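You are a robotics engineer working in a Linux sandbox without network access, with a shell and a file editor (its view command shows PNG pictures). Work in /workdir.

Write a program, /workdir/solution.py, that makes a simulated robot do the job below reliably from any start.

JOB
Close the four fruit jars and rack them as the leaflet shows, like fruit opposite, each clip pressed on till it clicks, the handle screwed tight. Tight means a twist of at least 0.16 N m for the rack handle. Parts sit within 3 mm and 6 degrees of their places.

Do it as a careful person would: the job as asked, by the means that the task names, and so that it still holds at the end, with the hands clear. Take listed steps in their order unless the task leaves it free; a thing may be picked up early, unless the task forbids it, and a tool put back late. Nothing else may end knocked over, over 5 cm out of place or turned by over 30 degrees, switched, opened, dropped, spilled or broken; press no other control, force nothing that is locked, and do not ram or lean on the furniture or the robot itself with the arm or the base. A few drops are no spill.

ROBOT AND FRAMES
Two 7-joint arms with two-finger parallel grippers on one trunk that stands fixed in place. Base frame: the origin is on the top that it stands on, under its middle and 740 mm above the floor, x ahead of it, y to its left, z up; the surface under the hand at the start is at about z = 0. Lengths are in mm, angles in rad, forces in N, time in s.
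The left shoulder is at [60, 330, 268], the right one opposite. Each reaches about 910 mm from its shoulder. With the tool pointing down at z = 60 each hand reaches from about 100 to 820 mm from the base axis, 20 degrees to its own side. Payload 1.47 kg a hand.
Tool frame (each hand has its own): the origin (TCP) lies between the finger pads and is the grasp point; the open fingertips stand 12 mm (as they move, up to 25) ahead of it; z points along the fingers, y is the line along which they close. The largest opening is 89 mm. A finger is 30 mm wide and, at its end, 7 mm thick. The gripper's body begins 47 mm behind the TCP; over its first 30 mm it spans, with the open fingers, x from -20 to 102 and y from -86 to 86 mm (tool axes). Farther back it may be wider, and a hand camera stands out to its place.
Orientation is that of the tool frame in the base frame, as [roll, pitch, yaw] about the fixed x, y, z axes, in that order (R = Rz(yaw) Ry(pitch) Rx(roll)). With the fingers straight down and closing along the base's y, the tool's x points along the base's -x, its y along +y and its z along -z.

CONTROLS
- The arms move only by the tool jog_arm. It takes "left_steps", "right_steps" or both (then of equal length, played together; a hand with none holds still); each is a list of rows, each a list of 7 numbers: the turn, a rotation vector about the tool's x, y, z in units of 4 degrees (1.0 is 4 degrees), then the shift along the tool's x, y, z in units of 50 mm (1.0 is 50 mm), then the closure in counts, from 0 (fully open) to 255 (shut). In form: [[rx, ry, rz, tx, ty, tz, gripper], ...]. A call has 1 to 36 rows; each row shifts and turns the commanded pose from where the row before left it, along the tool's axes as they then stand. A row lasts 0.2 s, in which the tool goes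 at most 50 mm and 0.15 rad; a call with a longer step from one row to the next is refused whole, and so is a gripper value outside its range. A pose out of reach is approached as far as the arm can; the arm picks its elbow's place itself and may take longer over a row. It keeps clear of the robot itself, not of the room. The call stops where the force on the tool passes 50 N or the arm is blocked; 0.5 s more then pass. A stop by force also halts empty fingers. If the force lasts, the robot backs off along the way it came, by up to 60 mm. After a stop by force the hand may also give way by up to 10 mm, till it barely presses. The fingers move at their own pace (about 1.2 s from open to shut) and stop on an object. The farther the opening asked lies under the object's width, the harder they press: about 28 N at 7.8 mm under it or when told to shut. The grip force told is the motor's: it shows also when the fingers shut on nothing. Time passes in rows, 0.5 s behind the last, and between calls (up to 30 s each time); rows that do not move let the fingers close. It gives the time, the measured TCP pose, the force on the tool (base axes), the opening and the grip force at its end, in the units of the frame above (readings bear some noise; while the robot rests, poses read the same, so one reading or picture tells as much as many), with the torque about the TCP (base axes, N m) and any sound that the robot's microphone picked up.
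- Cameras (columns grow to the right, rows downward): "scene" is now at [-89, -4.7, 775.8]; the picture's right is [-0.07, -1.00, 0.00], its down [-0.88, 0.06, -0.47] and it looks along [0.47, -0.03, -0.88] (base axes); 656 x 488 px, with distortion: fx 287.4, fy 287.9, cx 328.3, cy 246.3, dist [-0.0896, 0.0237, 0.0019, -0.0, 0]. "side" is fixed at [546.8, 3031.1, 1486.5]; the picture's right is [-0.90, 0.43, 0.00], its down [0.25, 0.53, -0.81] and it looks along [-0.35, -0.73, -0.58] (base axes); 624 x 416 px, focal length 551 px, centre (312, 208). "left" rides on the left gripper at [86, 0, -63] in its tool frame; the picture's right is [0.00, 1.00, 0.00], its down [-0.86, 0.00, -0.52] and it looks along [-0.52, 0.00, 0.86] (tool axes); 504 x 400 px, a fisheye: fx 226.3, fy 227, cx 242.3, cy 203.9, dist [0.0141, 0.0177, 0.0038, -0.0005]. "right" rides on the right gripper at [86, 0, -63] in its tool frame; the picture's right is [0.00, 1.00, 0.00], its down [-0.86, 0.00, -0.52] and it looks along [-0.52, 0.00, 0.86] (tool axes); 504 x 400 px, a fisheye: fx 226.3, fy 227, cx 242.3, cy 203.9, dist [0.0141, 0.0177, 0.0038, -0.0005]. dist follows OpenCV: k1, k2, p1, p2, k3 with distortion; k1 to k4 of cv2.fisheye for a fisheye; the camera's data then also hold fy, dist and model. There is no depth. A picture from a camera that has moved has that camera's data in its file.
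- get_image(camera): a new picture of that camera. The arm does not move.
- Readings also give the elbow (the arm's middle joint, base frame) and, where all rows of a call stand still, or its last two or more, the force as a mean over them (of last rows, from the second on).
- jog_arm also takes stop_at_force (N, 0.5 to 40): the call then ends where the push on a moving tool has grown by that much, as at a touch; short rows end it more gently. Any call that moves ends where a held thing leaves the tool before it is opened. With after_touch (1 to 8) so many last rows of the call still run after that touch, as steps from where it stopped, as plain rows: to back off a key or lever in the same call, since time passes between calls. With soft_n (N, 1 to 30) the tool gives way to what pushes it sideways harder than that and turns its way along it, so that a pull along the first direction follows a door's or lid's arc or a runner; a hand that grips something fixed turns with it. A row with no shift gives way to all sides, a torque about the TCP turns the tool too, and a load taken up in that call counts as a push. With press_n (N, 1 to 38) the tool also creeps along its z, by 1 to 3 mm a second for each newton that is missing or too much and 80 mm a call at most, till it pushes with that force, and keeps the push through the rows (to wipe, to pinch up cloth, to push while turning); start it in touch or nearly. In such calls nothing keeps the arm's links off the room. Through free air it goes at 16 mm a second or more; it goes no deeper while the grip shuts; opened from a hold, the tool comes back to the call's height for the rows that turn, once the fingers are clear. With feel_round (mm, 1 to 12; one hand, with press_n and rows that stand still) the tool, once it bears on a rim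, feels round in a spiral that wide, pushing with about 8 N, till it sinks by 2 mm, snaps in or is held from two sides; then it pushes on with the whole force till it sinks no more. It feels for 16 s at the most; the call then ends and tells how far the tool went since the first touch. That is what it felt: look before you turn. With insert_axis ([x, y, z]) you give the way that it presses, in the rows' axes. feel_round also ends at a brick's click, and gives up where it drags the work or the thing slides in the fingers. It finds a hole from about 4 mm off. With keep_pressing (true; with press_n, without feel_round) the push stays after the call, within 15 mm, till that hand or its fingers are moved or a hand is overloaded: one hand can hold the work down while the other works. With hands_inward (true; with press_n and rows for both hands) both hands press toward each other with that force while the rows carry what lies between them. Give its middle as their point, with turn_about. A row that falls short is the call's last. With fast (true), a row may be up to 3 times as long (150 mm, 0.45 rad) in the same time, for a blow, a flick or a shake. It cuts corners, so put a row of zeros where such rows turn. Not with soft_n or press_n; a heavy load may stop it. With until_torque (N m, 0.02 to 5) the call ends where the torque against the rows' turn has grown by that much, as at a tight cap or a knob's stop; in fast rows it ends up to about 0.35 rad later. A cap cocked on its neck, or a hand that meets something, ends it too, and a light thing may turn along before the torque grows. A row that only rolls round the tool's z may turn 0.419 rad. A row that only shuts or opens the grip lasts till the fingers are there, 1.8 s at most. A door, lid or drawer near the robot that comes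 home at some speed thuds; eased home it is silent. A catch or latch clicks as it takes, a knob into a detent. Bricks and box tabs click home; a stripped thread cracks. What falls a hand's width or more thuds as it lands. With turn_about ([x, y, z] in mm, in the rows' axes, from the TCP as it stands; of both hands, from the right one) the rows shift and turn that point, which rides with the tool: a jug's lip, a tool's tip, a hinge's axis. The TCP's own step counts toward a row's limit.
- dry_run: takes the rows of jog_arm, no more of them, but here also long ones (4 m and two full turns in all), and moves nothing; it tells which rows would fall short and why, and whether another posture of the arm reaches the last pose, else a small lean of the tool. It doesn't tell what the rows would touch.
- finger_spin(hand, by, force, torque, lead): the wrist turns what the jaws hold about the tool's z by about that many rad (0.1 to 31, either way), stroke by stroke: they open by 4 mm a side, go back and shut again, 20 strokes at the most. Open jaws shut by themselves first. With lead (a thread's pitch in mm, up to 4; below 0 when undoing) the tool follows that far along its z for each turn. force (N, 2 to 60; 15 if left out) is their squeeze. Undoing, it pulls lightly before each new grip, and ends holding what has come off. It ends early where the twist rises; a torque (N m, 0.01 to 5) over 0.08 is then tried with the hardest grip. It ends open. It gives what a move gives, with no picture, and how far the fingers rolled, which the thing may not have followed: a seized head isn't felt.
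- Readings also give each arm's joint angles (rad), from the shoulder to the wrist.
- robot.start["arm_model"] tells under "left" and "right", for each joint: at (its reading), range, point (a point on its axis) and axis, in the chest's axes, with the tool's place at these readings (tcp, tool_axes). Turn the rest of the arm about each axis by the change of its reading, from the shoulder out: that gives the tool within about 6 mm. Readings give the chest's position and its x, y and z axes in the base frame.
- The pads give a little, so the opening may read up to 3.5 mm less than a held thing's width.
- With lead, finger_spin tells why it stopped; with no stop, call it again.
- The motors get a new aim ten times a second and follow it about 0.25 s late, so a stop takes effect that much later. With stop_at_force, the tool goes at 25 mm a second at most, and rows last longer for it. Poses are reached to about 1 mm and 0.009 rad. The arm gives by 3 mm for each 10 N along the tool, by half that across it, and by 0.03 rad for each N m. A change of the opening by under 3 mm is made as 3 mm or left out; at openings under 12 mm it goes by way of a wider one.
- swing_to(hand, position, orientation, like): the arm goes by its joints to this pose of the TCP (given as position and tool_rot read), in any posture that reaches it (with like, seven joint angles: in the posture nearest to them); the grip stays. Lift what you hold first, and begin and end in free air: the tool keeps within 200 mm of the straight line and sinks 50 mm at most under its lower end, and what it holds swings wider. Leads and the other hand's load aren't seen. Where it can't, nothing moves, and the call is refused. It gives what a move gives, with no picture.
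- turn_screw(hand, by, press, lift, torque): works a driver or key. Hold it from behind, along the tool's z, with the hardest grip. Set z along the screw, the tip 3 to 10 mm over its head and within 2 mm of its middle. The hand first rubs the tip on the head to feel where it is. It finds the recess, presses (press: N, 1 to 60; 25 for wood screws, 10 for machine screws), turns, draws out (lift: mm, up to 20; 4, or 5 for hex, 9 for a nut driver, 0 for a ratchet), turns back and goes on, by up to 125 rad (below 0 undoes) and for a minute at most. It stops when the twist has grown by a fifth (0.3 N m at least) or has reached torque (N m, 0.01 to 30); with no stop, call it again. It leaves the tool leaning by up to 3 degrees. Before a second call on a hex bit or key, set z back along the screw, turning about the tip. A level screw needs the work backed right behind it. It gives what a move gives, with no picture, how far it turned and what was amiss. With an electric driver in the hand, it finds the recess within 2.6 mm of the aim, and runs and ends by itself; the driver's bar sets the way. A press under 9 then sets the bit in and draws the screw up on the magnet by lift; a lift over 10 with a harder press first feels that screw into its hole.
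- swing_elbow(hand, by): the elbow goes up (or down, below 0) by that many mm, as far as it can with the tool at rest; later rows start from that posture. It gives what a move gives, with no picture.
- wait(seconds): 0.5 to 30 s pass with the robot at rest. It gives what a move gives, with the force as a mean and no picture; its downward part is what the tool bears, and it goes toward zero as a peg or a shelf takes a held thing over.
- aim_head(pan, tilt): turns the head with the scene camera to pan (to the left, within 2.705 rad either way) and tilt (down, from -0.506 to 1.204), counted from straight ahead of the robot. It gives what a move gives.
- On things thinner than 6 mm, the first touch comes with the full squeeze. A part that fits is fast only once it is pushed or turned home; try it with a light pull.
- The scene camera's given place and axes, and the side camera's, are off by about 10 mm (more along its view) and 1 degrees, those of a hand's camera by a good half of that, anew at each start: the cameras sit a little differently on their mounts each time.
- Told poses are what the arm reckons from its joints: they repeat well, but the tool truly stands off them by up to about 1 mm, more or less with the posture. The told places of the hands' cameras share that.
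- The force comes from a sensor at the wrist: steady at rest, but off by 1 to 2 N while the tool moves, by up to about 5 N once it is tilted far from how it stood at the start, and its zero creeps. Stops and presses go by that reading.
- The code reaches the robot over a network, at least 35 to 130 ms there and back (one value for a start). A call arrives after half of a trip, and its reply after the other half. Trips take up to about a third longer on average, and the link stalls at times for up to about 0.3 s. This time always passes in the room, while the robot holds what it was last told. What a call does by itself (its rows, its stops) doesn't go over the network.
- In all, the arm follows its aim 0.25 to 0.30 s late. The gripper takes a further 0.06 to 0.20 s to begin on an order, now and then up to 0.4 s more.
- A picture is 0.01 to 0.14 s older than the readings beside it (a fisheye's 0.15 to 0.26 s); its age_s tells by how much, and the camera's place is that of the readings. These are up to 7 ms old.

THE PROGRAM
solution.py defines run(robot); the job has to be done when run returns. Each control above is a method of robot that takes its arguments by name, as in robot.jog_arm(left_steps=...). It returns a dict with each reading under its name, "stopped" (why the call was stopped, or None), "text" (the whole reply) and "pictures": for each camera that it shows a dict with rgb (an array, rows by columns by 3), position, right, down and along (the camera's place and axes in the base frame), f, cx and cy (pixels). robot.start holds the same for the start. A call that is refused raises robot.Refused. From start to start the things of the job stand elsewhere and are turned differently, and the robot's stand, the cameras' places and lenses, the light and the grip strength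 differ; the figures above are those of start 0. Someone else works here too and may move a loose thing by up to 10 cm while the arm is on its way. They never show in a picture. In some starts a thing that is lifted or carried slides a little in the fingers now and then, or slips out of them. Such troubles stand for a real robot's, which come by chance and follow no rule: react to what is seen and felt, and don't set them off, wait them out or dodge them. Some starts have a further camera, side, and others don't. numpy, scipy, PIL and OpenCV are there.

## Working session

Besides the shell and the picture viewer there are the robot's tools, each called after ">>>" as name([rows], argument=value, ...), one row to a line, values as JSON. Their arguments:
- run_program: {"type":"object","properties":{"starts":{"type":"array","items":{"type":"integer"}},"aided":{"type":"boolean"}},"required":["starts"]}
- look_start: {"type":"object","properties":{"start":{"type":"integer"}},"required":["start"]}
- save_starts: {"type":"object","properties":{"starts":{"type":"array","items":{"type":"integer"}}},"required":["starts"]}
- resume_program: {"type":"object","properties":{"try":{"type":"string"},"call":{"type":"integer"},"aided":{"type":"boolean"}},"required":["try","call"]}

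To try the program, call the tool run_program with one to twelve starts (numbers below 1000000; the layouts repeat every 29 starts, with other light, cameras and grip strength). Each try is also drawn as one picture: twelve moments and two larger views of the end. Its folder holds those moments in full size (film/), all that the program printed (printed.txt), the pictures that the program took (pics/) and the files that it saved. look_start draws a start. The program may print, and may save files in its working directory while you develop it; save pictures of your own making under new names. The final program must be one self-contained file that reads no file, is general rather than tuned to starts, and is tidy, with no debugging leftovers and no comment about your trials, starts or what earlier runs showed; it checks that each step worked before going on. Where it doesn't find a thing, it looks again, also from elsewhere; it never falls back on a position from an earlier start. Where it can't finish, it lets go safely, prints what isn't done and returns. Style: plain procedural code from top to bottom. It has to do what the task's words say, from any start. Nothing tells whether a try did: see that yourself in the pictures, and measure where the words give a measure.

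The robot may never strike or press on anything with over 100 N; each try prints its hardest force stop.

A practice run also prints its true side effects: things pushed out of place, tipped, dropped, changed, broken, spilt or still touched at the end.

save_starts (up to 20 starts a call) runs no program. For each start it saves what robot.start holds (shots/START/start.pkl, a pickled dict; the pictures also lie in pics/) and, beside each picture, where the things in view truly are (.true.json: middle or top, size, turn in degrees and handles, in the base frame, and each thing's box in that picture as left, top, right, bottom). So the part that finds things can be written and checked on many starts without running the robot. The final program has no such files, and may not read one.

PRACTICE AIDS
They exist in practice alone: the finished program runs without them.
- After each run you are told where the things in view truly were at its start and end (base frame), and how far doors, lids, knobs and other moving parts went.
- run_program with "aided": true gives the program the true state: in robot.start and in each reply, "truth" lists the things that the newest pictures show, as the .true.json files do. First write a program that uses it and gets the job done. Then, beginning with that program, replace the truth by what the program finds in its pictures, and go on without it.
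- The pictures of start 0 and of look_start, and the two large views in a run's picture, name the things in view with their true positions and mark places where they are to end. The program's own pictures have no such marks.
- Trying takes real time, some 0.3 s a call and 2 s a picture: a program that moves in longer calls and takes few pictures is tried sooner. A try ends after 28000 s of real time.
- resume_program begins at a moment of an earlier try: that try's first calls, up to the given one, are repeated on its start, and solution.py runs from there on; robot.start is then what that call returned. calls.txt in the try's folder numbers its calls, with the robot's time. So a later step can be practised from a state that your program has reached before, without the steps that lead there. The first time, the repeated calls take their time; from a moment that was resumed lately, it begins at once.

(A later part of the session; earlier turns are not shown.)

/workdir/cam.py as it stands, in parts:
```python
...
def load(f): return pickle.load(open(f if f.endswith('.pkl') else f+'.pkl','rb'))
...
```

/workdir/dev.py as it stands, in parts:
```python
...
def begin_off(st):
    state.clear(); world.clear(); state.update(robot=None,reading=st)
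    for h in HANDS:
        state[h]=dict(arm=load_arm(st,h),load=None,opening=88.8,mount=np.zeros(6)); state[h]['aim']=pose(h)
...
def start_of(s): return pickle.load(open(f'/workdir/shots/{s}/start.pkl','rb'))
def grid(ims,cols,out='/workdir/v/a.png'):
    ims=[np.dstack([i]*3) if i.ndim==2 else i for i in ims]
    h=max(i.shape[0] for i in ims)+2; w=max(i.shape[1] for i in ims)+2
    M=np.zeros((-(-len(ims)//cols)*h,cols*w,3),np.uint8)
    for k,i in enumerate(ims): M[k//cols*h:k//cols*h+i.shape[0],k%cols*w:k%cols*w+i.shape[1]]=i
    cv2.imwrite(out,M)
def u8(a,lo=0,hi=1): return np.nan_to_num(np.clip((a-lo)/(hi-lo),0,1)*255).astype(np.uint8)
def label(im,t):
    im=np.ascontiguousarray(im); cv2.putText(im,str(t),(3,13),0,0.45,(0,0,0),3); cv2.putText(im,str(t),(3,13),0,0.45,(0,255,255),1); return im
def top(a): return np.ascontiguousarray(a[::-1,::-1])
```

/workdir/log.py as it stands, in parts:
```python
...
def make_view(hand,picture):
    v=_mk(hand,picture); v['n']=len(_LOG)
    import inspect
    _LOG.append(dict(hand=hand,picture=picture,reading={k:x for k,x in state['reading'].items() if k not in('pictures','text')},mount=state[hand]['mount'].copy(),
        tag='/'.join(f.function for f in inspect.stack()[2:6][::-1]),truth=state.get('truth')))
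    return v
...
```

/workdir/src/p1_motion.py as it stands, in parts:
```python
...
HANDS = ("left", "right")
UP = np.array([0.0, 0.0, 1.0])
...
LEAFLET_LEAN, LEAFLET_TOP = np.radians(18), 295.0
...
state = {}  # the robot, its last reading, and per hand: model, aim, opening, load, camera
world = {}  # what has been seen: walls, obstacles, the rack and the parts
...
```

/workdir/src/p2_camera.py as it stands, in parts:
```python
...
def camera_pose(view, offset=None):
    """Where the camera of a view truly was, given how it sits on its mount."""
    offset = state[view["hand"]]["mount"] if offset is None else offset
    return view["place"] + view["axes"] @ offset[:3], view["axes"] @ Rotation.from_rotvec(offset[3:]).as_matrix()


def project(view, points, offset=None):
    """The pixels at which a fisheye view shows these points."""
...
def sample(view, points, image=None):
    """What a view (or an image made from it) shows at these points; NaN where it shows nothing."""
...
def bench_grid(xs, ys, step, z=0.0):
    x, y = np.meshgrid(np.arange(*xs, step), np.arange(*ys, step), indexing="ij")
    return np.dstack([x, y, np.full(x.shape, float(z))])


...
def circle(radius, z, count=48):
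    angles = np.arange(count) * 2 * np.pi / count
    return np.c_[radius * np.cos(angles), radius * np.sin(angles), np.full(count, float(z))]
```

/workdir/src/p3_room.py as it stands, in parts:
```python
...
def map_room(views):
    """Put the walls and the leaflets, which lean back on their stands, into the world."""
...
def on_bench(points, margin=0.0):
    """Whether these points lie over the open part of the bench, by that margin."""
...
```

>>> run_program(starts=[5,12,14,4])

```text
start 5: the program ran to its end; ended at 106 s after 71 calls; force stops 0; side effects: none; picture: runs/024_start5/film.png
truly, at the start (base frame, mm): preserving rack middle [419.0, -271.0, 15.0], turned -81.0 degrees; cherry jar middle [187.0, -86.0, 35.0], turned 178.0 degrees; rubber ring middle [309.0, -480.0, 18.0], turned -90.0 degrees; glass lid middle [197.0, 75.0, 7.0], turned 14.0 degrees; yellow plum jar middle [211.0, -424.0, 35.0], turned -60.0 degrees; rubber ring middle [309.0, -570.0, 18.0], turned -90.0 degrees; glass lid middle [313.0, 72.0, 7.0], turned -1.0 degrees; cherry jar middle [317.0, -16.0, 35.0], turned -88.0 degrees; rubber ring middle [399.0, -480.0, 18.0], turned -90.0 degrees; glass lid middle [276.0, -98.0, 7.0], turned -178.0 degrees; yellow plum jar middle [409.0, 97.0, 35.0], turned -140.0 degrees; rubber ring middle [399.0, -570.0, 18.0], turned -90.0 degrees; glass lid middle [430.0, -101.0, 7.0], turned -143.0 degrees; spring clip middle [125.0, -529.0, 8.0], turned 79.0 degrees; spring clip middle [242.0, -701.0, 8.0], turned 171.0 degrees; spring clip middle [610.0, -570.0, 8.0], turned -23.0 degrees
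truly, at the end (base frame, mm): preserving rack middle [419.0, -271.0, 15.0], turned -81.0 degrees; cherry jar middle [187.0, -86.0, 35.0], turned 178.0 degrees; rubber ring middle [309.0, -480.0, 18.0], turned -90.0 degrees; glass lid middle [197.0, 75.0, 7.0], turned 14.0 degrees; yellow plum jar middle [211.0, -424.0, 35.0], turned -60.0 degrees; rubber ring middle [309.0, -570.0, 18.0], turned -90.0 degrees; glass lid middle [313.0, 72.0, 7.0], turned -1.0 degrees; cherry jar middle [317.0, -16.0, 35.0], turned -88.0 degrees; rubber ring middle [399.0, -480.0, 18.0], turned -90.0 degrees; glass lid middle [276.0, -98.0, 7.0], turned -178.0 degrees; yellow plum jar middle [409.0, 97.0, 35.0], turned -140.0 degrees; rubber ring middle [399.0, -570.0, 18.0], turned -90.0 degrees; glass lid middle [430.0, -101.0, 7.0], turned -143.0 degrees; spring clip middle [125.0, -529.0, 8.0], turned 79.0 degrees; spring clip middle [242.0, -701.0, 8.0], turned 171.0 degrees; spring clip middle [610.0, -570.0, 8.0], turned -23.0 degrees
left [ 418.603 -269.635    9.023] 0.088 [-1.114 -2.785  5.923 -0.006  0.006  0.011]
right [ 418.554 -270.401    9.473] 0.142 [ 5.6240e+00 -2.3000e-02 -1.1103e+01 -2.0000e-03  4.0000e-03 -3.0000e-03]
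cpu 4.140666485000001

start 12: the program ran to its end; ended at 107 s after 73 calls; force stops 0; side effects: none; picture: runs/024_start12/film.png
truly, at the start (base frame, mm): preserving rack middle [382.0, -304.0, 15.0], turned -89.0 degrees; cherry jar middle [170.0, -300.0, 35.0], turned -8.0 degrees; rubber ring middle [309.0, -480.0, 18.0], turned -90.0 degrees; glass lid middle [335.0, -91.0, 7.0], turned 165.0 degrees; yellow plum jar middle [149.0, -16.0, 35.0], turned -42.0 degrees; rubber ring middle [309.0, -570.0, 18.0], turned -90.0 degrees; glass lid middle [450.0, 92.0, 7.0], turned -117.0 degrees; cherry jar middle [279.0, 172.0, 35.0], turned 133.0 degrees; rubber ring middle [399.0, -480.0, 18.0], turned -90.0 degrees; glass lid middle [495.0, -85.0, 7.0], turned 90.0 degrees; yellow plum jar middle [299.0, 15.0, 35.0], turned 64.0 degrees; rubber ring middle [399.0, -570.0, 18.0], turned -90.0 degrees; glass lid middle [210.0, -127.0, 7.0], turned -141.0 degrees; spring clip middle [505.0, -573.0, 8.0], turned 148.0 degrees; spring clip middle [502.0, -458.0, 8.0], turned -126.0 degrees; spring clip middle [106.0, -449.0, 8.0], turned 0.0 degrees
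truly, at the end (base frame, mm): preserving rack middle [382.0, -304.0, 15.0], turned -89.0 degrees; cherry jar middle [170.0, -300.0, 35.0], turned -8.0 degrees; rubber ring middle [309.0, -480.0, 18.0], turned -90.0 degrees; glass lid middle [335.0, -91.0, 7.0], turned 165.0 degrees; yellow plum jar middle [149.0, -16.0, 35.0], turned -42.0 degrees; rubber ring middle [309.0, -570.0, 18.0], turned -90.0 degrees; glass lid middle [450.0, 92.0, 7.0], turned -117.0 degrees; cherry jar middle [279.0, 172.0, 35.0], turned 133.0 degrees; rubber ring middle [399.0, -480.0, 18.0], turned -90.0 degrees; glass lid middle [495.0, -85.0, 7.0], turned 90.0 degrees; yellow plum jar middle [299.0, 15.0, 35.0], turned 64.0 degrees; rubber ring middle [399.0, -570.0, 18.0], turned -90.0 degrees; glass lid middle [210.0, -127.0, 7.0], turned -141.0 degrees; spring clip middle [505.0, -573.0, 8.0], turned 148.0 degrees; spring clip middle [502.0, -458.0, 8.0], turned -126.0 degrees; spring clip middle [106.0, -449.0, 8.0], turned 0.0 degrees
left [ 382.106 -304.134    0.767] 0.223 [ 1.724e+00  2.314e+00 -8.096e+00  4.000e-03  2.000e-03 -1.000e-03]
right [ 381.326 -305.172    0.806] 0.132 [-5.190e-01 -1.761e+00 -1.333e+01 -4.000e-03 -4.000e-03 -8.000e-03]
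cpu 3.822116682

start 14: the program ran to its end; ended at 100 s after 70 calls; force stops 0; side effects: none; picture: runs/024_start14/film.png
truly, at the start (base frame, mm): preserving rack middle [426.0, -86.0, 15.0], turned -88.0 degrees; cherry jar middle [245.0, 99.0, 35.0], turned -115.0 degrees; rubber ring middle [309.0, -280.0, 18.0], turned -90.0 degrees; glass lid middle [325.0, 252.0, 7.0], turned -168.0 degrees; yellow plum jar middle [254.0, -32.0, 35.0], turned 52.0 degrees; rubber ring middle [309.0, -370.0, 18.0], turned -90.0 degrees; glass lid middle [422.0, 294.0, 7.0], turned 5.0 degrees; cherry jar middle [142.0, 185.0, 35.0], turned 172.0 degrees; rubber ring middle [399.0, -280.0, 18.0], turned -90.0 degrees; glass lid middle [494.0, 90.0, 7.0], turned -91.0 degrees; yellow plum jar middle [385.0, 130.0, 35.0], turned -26.0 degrees; rubber ring middle [399.0, -370.0, 18.0], turned -90.0 degrees; glass lid middle [495.0, 203.0, 7.0], turned -104.0 degrees; spring clip middle [609.0, -417.0, 8.0], turned -115.0 degrees; spring clip middle [498.0, -356.0, 8.0], turned -22.0 degrees; spring clip middle [192.0, -324.0, 8.0], turned -85.0 degrees
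truly, at the end (base frame, mm): preserving rack middle [426.0, -86.0, 15.0], turned -88.0 degrees; cherry jar middle [245.0, 99.0, 35.0], turned -115.0 degrees; rubber ring middle [309.0, -280.0, 18.0], turned -90.0 degrees; glass lid middle [325.0, 252.0, 7.0], turned -168.0 degrees; yellow plum jar middle [254.0, -32.0, 35.0], turned 52.0 degrees; rubber ring middle [309.0, -370.0, 18.0], turned -90.0 degrees; glass lid middle [422.0, 294.0, 7.0], turned 5.0 degrees; cherry jar middle [142.0, 185.0, 35.0], turned 172.0 degrees; rubber ring middle [399.0, -280.0, 18.0], turned -90.0 degrees; glass lid middle [494.0, 90.0, 7.0], turned -91.0 degrees; yellow plum jar middle [385.0, 130.0, 35.0], turned -26.0 degrees; rubber ring middle [399.0, -370.0, 18.0], turned -90.0 degrees; glass lid middle [495.0, 203.0, 7.0], turned -104.0 degrees; spring clip middle [609.0, -417.0, 8.0], turned -115.0 degrees; spring clip middle [498.0, -356.0, 8.0], turned -22.0 degrees; spring clip middle [192.0, -324.0, 8.0], turned -85.0 degrees
left [424.77  -86.247   2.286] 0.169 [-5.390e-01  1.153e+00 -6.760e-01  6.000e-03  1.000e-03  9.000e-03]
right [425.249 -86.831   2.02 ] 0.133 [ 2.252e+00 -6.041e+00  2.864e+00  2.000e-03  1.200e-02  5.000e-03]
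cpu 3.667800151

start 4: the program ran to its end; ended at 102 s after 70 calls; force stops 0; side effects: none; picture: runs/024_start4/film.png
truly, at the start (base frame, mm): preserving rack middle [354.0, -206.0, 15.0], turned -85.0 degrees; cherry jar middle [167.0, 21.0, 35.0], turned 145.0 degrees; rubber ring middle [238.0, -382.0, 18.0], turned -92.0 degrees; glass lid middle [388.0, 66.0, 7.0], turned -10.0 degrees; yellow plum jar middle [292.0, -24.0, 35.0], turned -78.0 degrees; rubber ring middle [235.0, -472.0, 18.0], turned -92.0 degrees; glass lid middle [278.0, 198.0, 7.0], turned 47.0 degrees; cherry jar middle [151.0, -209.0, 35.0], turned 90.0 degrees; rubber ring middle [328.0, -385.0, 18.0], turned -92.0 degrees; glass lid middle [443.0, -27.0, 7.0], turned -89.0 degrees; yellow plum jar middle [138.0, 237.0, 35.0], turned 42.0 degrees; rubber ring middle [325.0, -475.0, 18.0], turned -92.0 degrees; glass lid middle [371.0, 177.0, 7.0], turned -92.0 degrees; spring clip middle [174.0, -284.0, 8.0], turned 175.0 degrees; spring clip middle [448.0, -405.0, 21.0], turned 11.0 degrees; spring clip middle [459.0, -471.0, 8.0], turned -99.0 degrees
truly, at the end (base frame, mm): preserving rack middle [354.0, -206.0, 15.0], turned -85.0 degrees; cherry jar middle [167.0, 21.0, 35.0], turned 145.0 degrees; rubber ring middle [238.0, -382.0, 18.0], turned -92.0 degrees; glass lid middle [388.0, 66.0, 7.0], turned -10.0 degrees; yellow plum jar middle [292.0, -24.0, 35.0], turned -78.0 degrees; rubber ring middle [235.0, -472.0, 18.0], turned -92.0 degrees; glass lid middle [278.0, 198.0, 7.0], turned 47.0 degrees; cherry jar middle [151.0, -209.0, 35.0], turned 90.0 degrees; rubber ring middle [328.0, -385.0, 18.0], turned -92.0 degrees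; glass lid middle [443.0, -27.0, 7.0], turned -89.0 degrees; yellow plum jar middle [138.0, 237.0, 35.0], turned 42.0 degrees; rubber ring middle [325.0, -475.0, 18.0], turned -92.0 degrees; glass lid middle [371.0, 177.0, 7.0], turned -92.0 degrees; spring clip middle [174.0, -284.0, 8.0], turned 175.0 degrees; spring clip middle [448.0, -405.0, 21.0], turned 11.0 degrees; spring clip middle [459.0, -471.0, 8.0], turned -99.0 degrees
left [ 354.019 -207.413    4.802] 0.133 [ 3.258e+00 -1.887e+00 -5.415e+00 -1.400e-02  3.000e-03  1.300e-02]
right [ 354.495 -206.639    5.15 ] 0.211 [-2.072e+00  2.045e+00 -6.165e+00  1.000e-03 -4.000e-03 -3.000e-03]
cpu 3.466354342
```

```bash
cd /workdir && cat >> dev.py <<'E'
def load_run(d,final=True):
    L=pickle.load(open(f'/workdir/runs/{d}/log.pkl','rb')); st=L['start']
    if 'arm_model' not in st: st={**st,'arm_model':start_of(0)['arm_model']}
    begin_off(st); V=[]
    for e in L['log']:
        state['reading']=e['reading']
        for h in HANDS: state[h]['mount']=L['mounts'][h] if final else e['mount']
        v=make_view(e['hand'],e['picture']); v['tag']=e['tag']; v['n']=len(V); v['reading']=e['reading']; v['truth']=e.get('truth'); V.append(v)
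    world.update(L['world']); return V
def rgbf(v):
    im=v['rgb'][:,:,::-1].astype(np.float32); im[np.isnan(v['colour'][...,0])]=np.nan; return im
E
cat > t4.py <<'E'
exec(open('dev.py').read())
ims=[]
for d in('024_start5','024_start12','024_start14','024_start4'):
    V=load_run(d); G=bench_grid((-80,760),(-780,620),2)
    W=[v for v in V if 'overview' in v['tag']]
    ims.append(label(top(u8(np.nanmedian([sample(v,G,rgbf(v)) for v in W],0),0,220)),d))
grid(ims,2)
V=load_run('024_start12'); grid([label(v['rgb'][:,:,::-1],v['n']) for v in V[2:6]+V[-8:]],4,'v/b.png')
E
python t4.py 2>/dev/null
```

```text
(no output)
```

View /workdir/v/a.png

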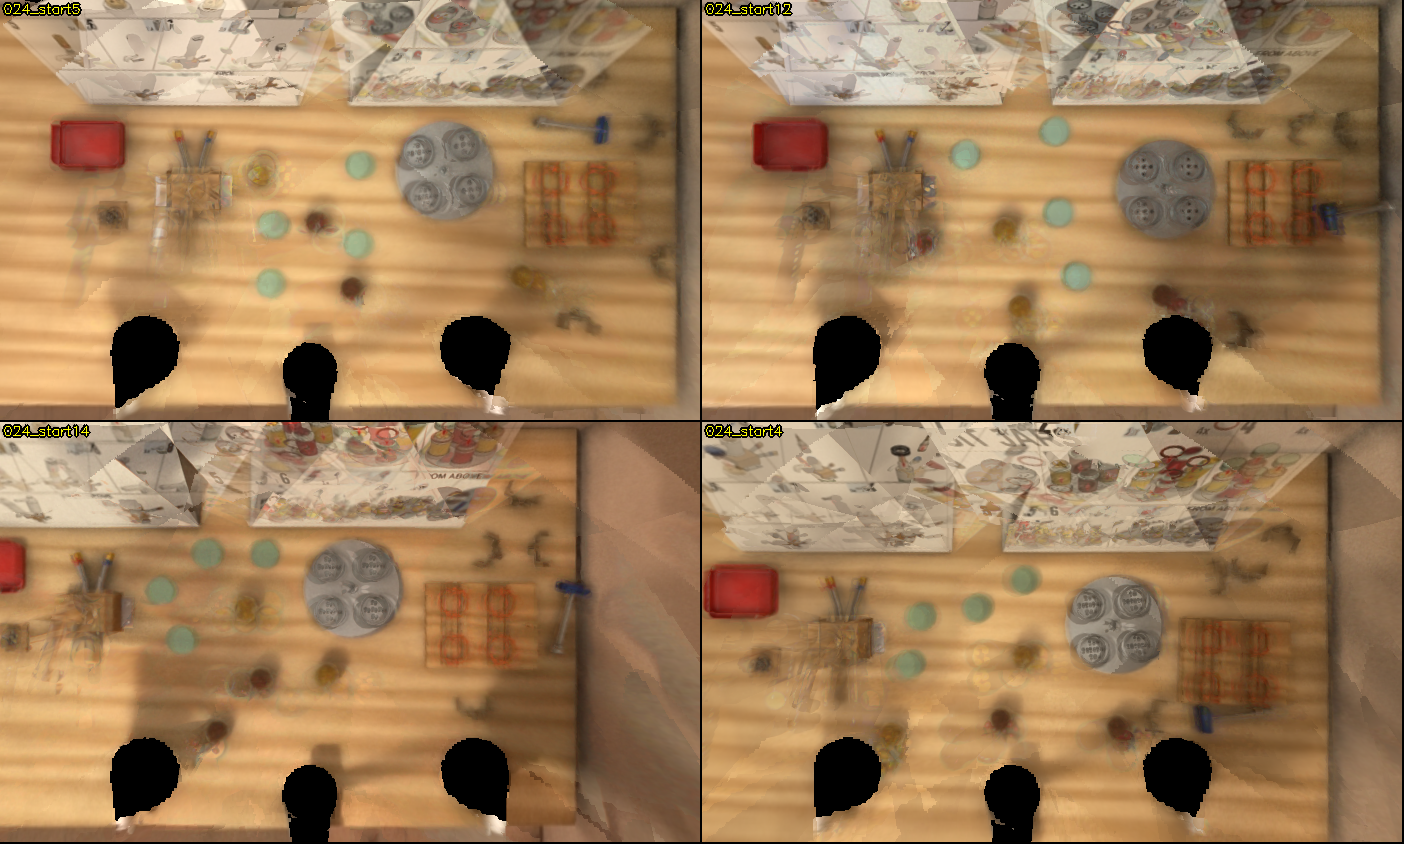

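View /workdir/v/b.png

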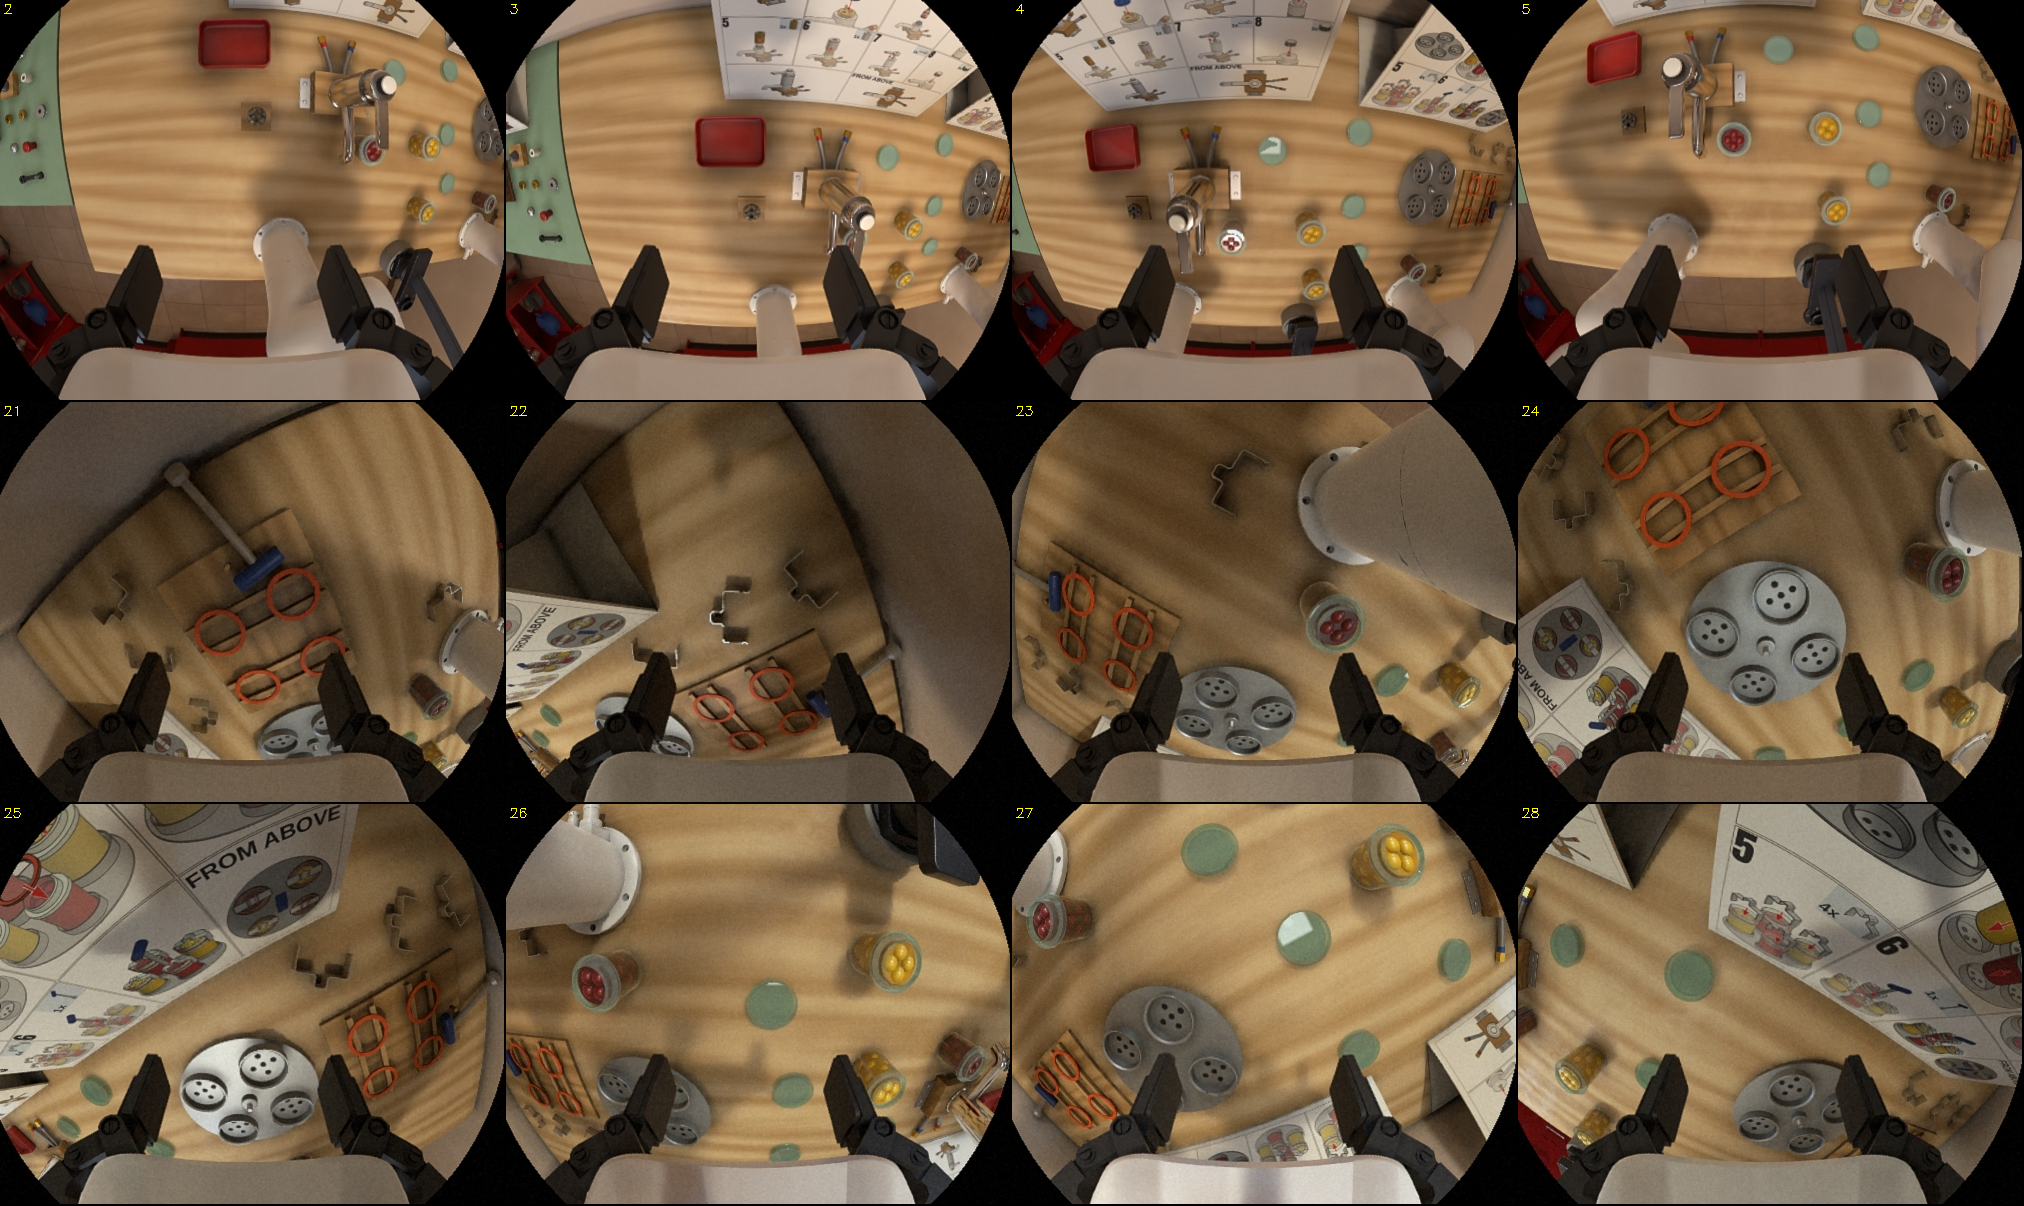

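```bash
cd /workdir && cat > t5.py <<'E'
exec(open('dev.py').read())
def bareness(view):
    c=np.nan_to_num(view['colour']); s=cv2.GaussianBlur(c,(0,0),1.0)
    edge=np.hypot(cv2.Sobel(s[...,0],-1,1,0),cv2.Sobel(s[...,0],-1,0,1))/8
    other=(s[...,1]<-0.13)|(s[...,1]>0.16)|(s[...,2]<-0.15)|(s[...,2]>0.22)|(edge>0.05)
    other=cv2.morphologyEx(other.astype(np.uint8),cv2.MORPH_CLOSE,cv2.getStructuringElement(cv2.MORPH_ELLIPSE,(11,11)))
    other=cv2.dilate(other,np.ones((3,3)))
    return 1-other+0*view['colour'][...,0]
ims=[];ims2=[]
for d in('024_start5','024_start12','024_start14','024_start4'):
    V=load_run(d); W=[v for v in V if 'look_at' not in v['tag'] or 'overview' in v['tag'] or 'calib' in v['tag']]; t=time.time()
    G=bench_grid((-60,760),(-780,700),8); B=[bareness(v) for v in W]; H=np.zeros(G.shape[:2])
    for z in range(4,300,8):
        G[...,2]=z; S=np.array([sample(v,G,b) for v,b in zip(W,B)])
        eye=np.array([camera_pose(v)[0] for v in W])[:,None,None]; foot=G+(G-eye)*(z/np.maximum(eye[...,2]-z,1))[...,None]
        ok=np.isfinite(S)&on_bench(foot,5)
        bare=np.where(ok,S,0).sum(0); n=ok.sum(0)
        H[(n>=3)&(bare<=0.12*n)&on_bench(G)]=z+4
    print(time.time()-t,H.max())
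    ims.append(label(cv2.resize(cv2.applyColorMap(top(u8(H,0,300)),cv2.COLORMAP_TURBO),None,fx=4,fy=4,interpolation=0),d))
    if d[-2:] in('12','t4'): ims2+=[(v['rgb'][:,:,::-1]*(1-.6*np.nan_to_num(b)[...,None])).astype(np.uint8)[:280] for v,b in list(zip(W,B))[2:5]]
grid(ims,2); grid(ims2,3,'v/b.png')
E
python t5.py
```

```text
1.0741150379180908 296.0
1.0383198261260986 296.0
0.9878520965576172 296.0
1.1180222034454346 296.0
```

View /workdir/v/a.png

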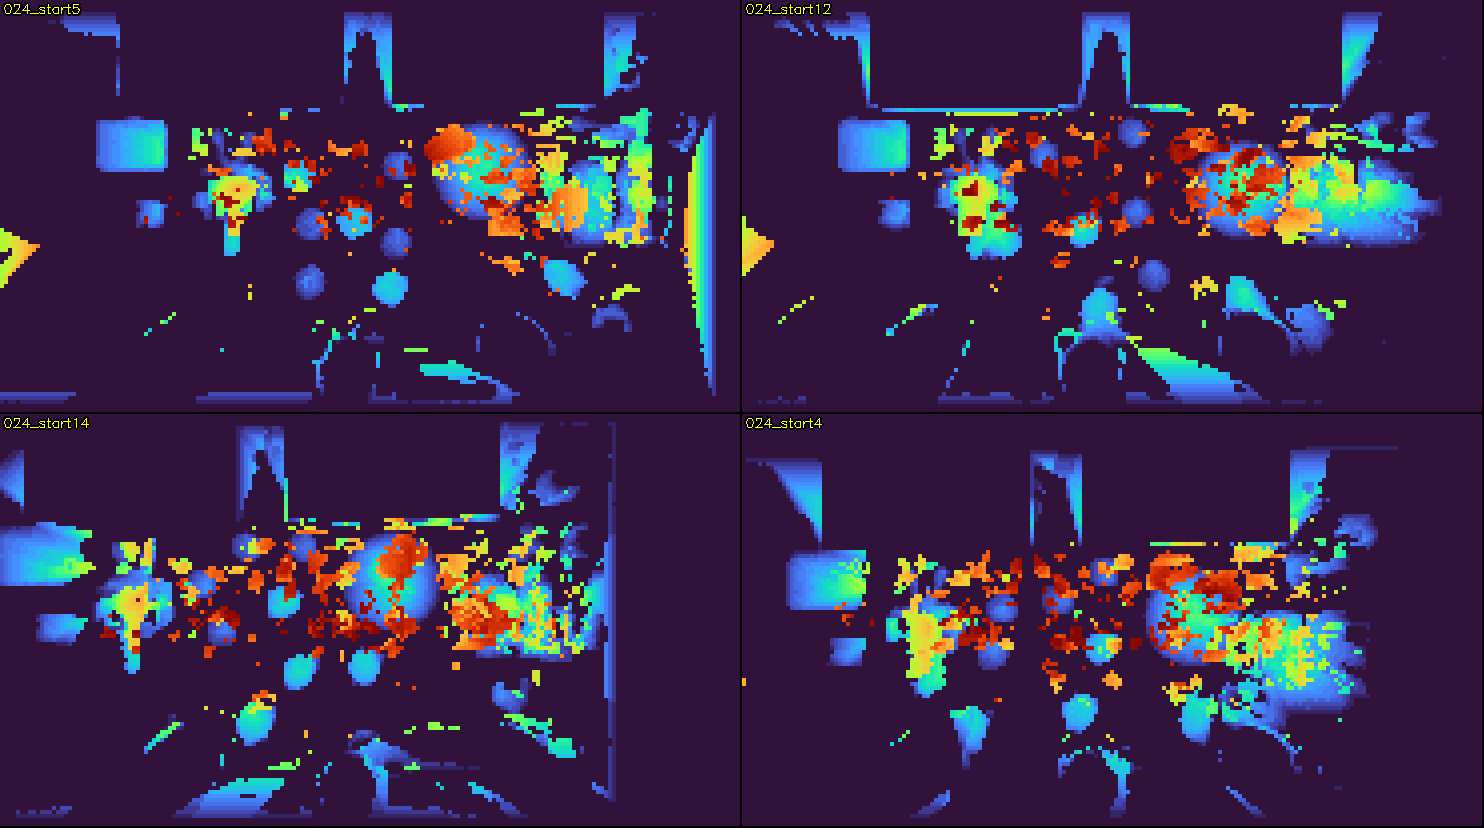

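View /workdir/v/b.png

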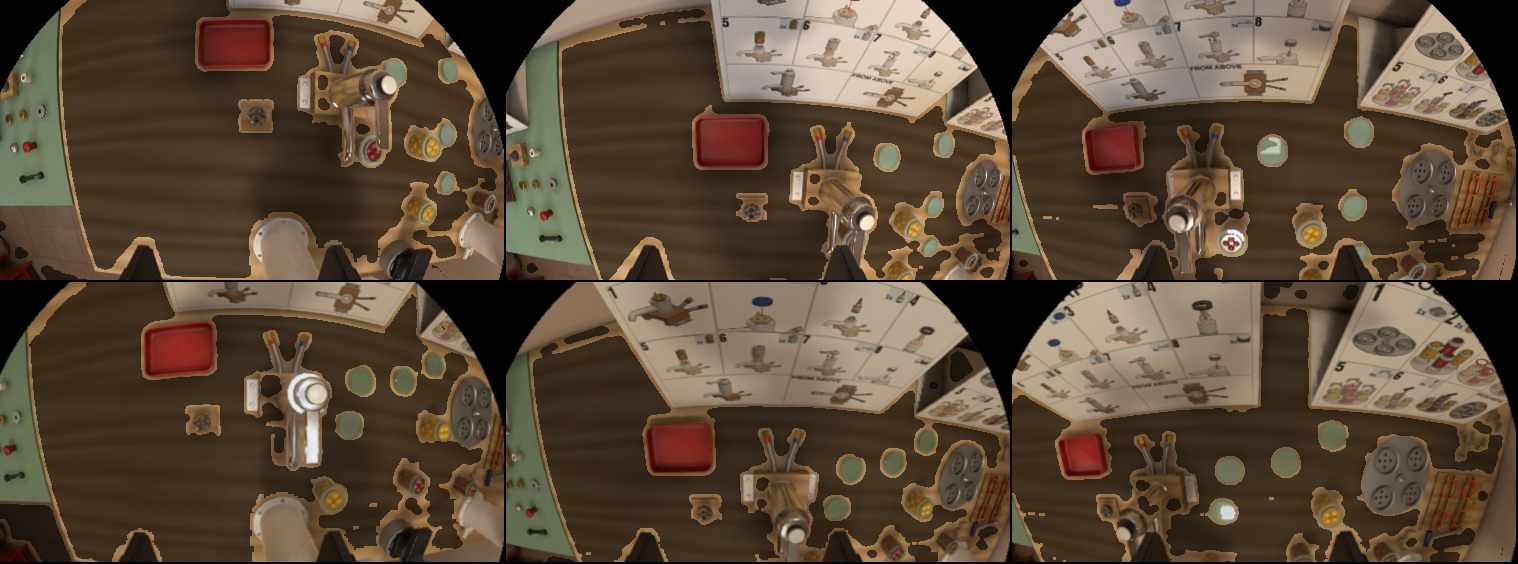

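```bash
cd /workdir && cat >> dev.py <<'E'
def over(v,curves,cen,half=50,sc=4,gain=1.3,img=None):
    u=np.round(project(v,np.array(cen,float))).astype(int); x0,y0=u-half
    M=np.float32([[sc,0,-x0*sc+sc/2-.5],[0,sc,-y0*sc+sc/2-.5]])
    src=v['rgb'][:,:,::-1].copy() if img is None else np.dstack([img]*3)
    im=cv2.warpAffine(src,M,(int(2*half*sc),int(2*half*sc)),flags=cv2.INTER_CUBIC)
    im=np.clip(im*float(gain),0,255).astype(np.uint8)
    cols=[(0,255,255),(255,255,0),(255,0,255),(0,255,0),(0,0,255),(255,100,0)]
    for k,C in enumerate(curves):
        for q in project(v,np.array(C,float)).reshape(-1,2)@M[:,:2].T+M[:,2]: cv2.circle(im,tuple(np.round(q*4).astype(int)),4,cols[k%6],-1,cv2.LINE_AA,2)
    return im
E
cat > t6.py <<'E'
exec(open('dev.py').read())
V=load_run('024_start12'); O=np.array([-.7,-1.1,0]); ims=[]
for n,c in((26,(149,-16)),(27,(299,15)),(23,(170,-300)),(26,(170,-300))):
    c=np.array([*c,0])+O; ims.append(over(V[n],[c+circle(29,60,24),c+circle(22,69,24),c+circle(26,0,24)],c+UP*45,half=45,sc=5))
for n,c in((26,(210,-127)),(27,(335,-91)),(28,(495,-85)),(27,(450,92))):
    c=np.array([*c,0])+O; ims.append(over(V[n],[c+circle(28.5,14,24),c+circle(28.5,0,24)],c+UP*7,half=45,sc=5))
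V=load_run('024_start12'); map_room([v for v in V if 'overview' in v['tag']]); b=world['bench']; print(b)
for n in(4,12,13,0):
    v=V[n]; L=[]
    for lo,hi in b['leaflets']:
        for y in(lo,hi): L+=[[b['foot']+z*np.tan(LEAFLET_LEAN),y,z] for z in np.arange(0,296,15)]+[[b['foot']+x,y,0] for x in range(0,200,20)]
        L+=[[b['foot']+295*np.tan(LEAFLET_LEAN),y,295] for y in np.arange(lo,hi,15)]
    im=v['rgb'][:,:,::-1].copy()
    for q in project(v,np.array(L)): cv2.circle(im,tuple(np.round(q).astype(int)),1,(0,0,255),-1)
    ims.append(im[:,20:470])
grid(ims,4)
E
python t6.py
```

```text
{'side': array([ 6.123234e-17, -1.000000e+00,  0.000000e+00]), 'edge': np.float64(736.0), 'ahead': array([1., 0., 0.]), 'foot': np.float64(549.0), 'leaflets': [(np.float64(-513.0), np.float64(-77.0)), (np.float64(17.0), np.float64(453.0)), (np.float64(847.0), np.float64(983.0))]}
```

View /workdir/v/a.png

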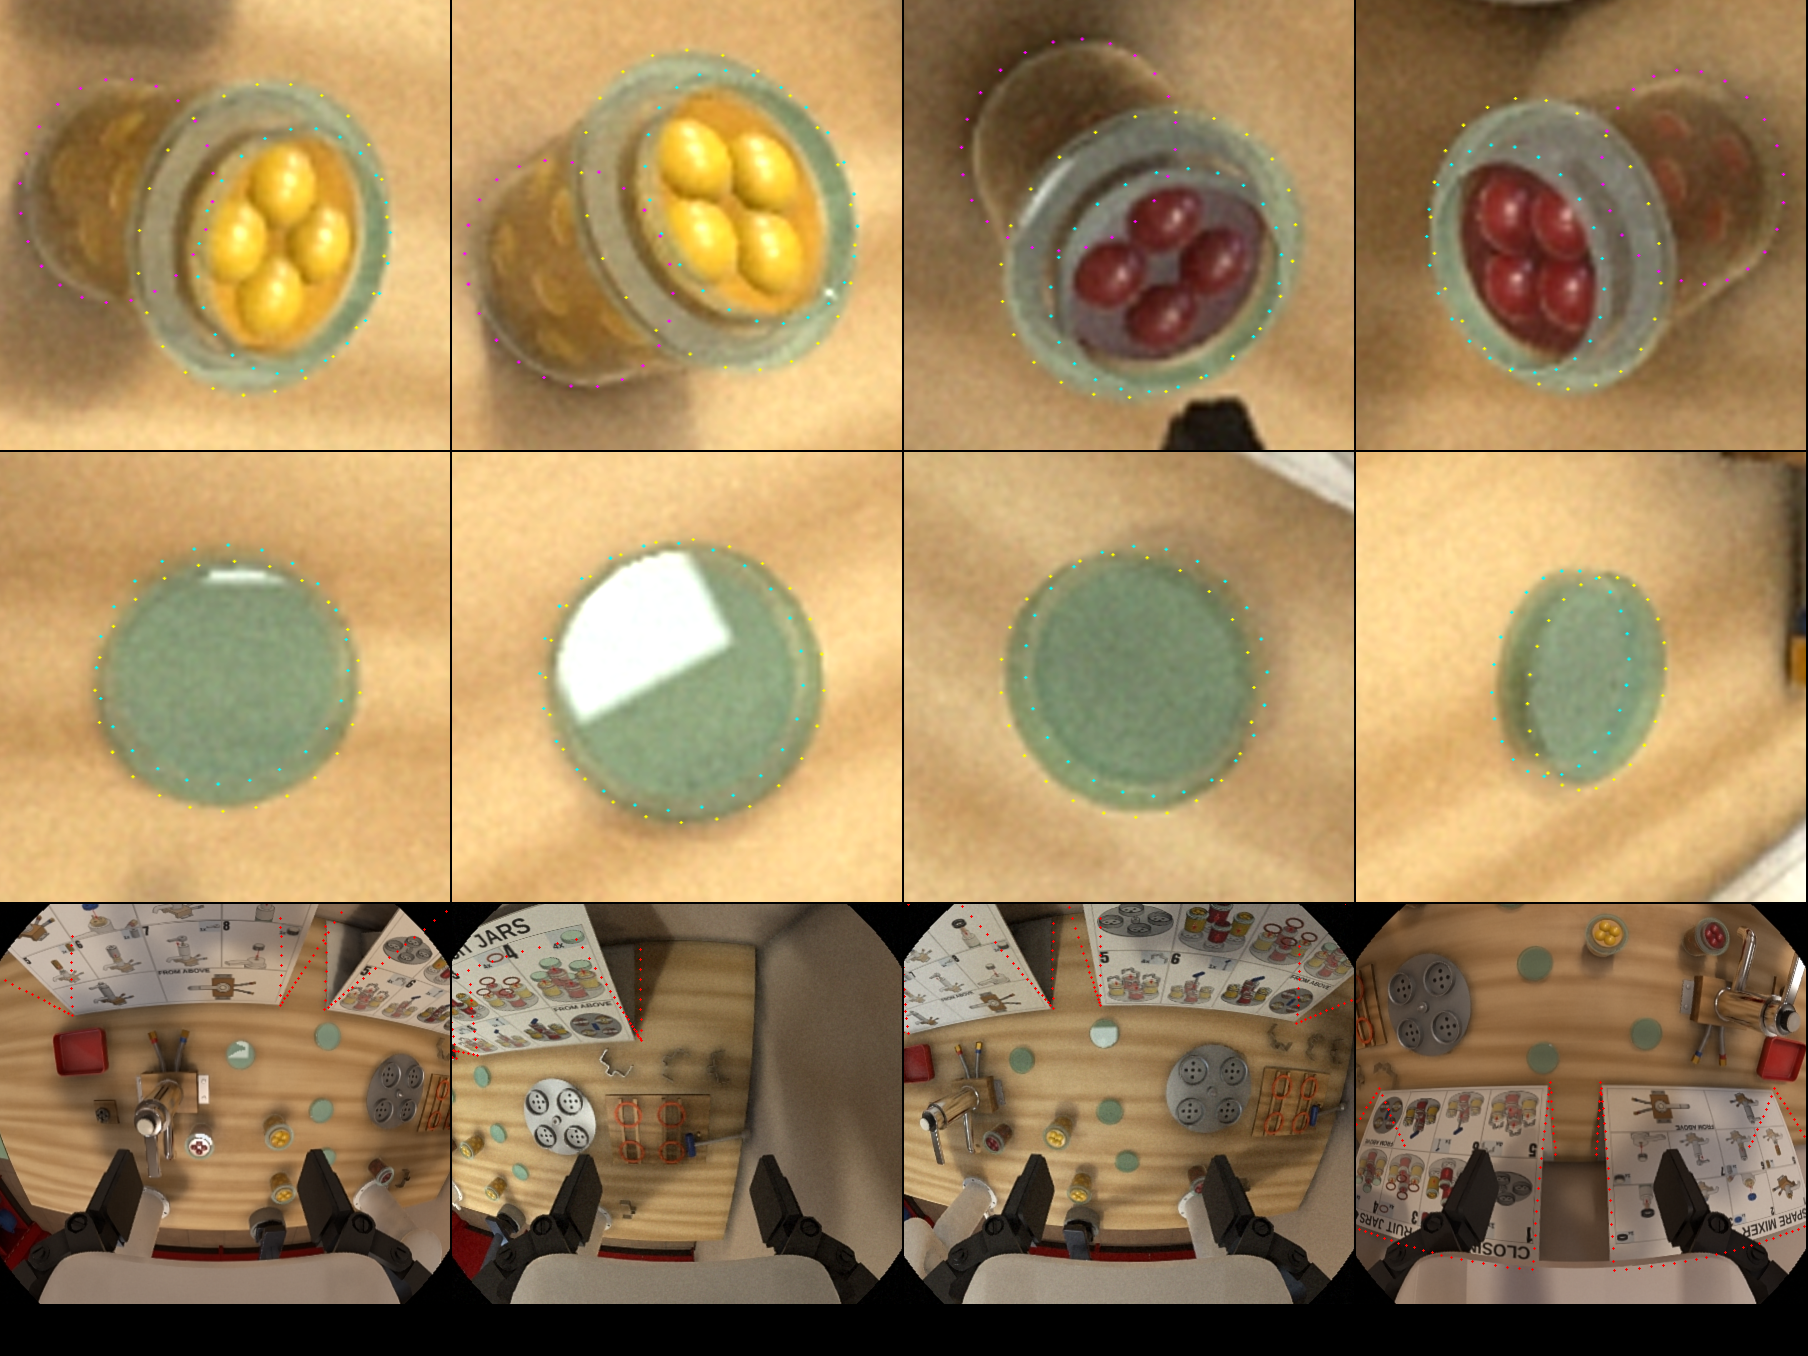

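```bash
cd /workdir && cat > t7.py <<'E'
exec(open('dev.py').read())
V=load_run('024_start12')
def hit(v,px,axis,val):
    e,R=camera_pose(v); d=R@state[v['hand']]['rays'][px[1],px[0]]; return np.round(e+d*(val-e[axis])/d[axis],1)
print(hit(V[12],(206,136),2,0),hit(V[12],(131,8),1,-506),hit(V[12],(160,55),1,-506),hit(V[12],(175,42),2,0))
print(hit(V[0],(212,182),2,0),hit(V[0],(267,182),2,0))
ims=[]
for n in(12,0,22,1): ims.append(V[n]['rgb'][:,:,::-1])
grid([cv2.resize(i,None,fx=1.5,fy=1.5) for i in ims],2)
E
python t7.py
```

```text
[ 548.6 -507.     0. ] [ 663.8 -506.   302.6] [ 643.9 -506.   243.8] [ 742.2 -446.9    0. ]
[557.2 -81.1   0. ] [557.1  22.7   0. ]
```

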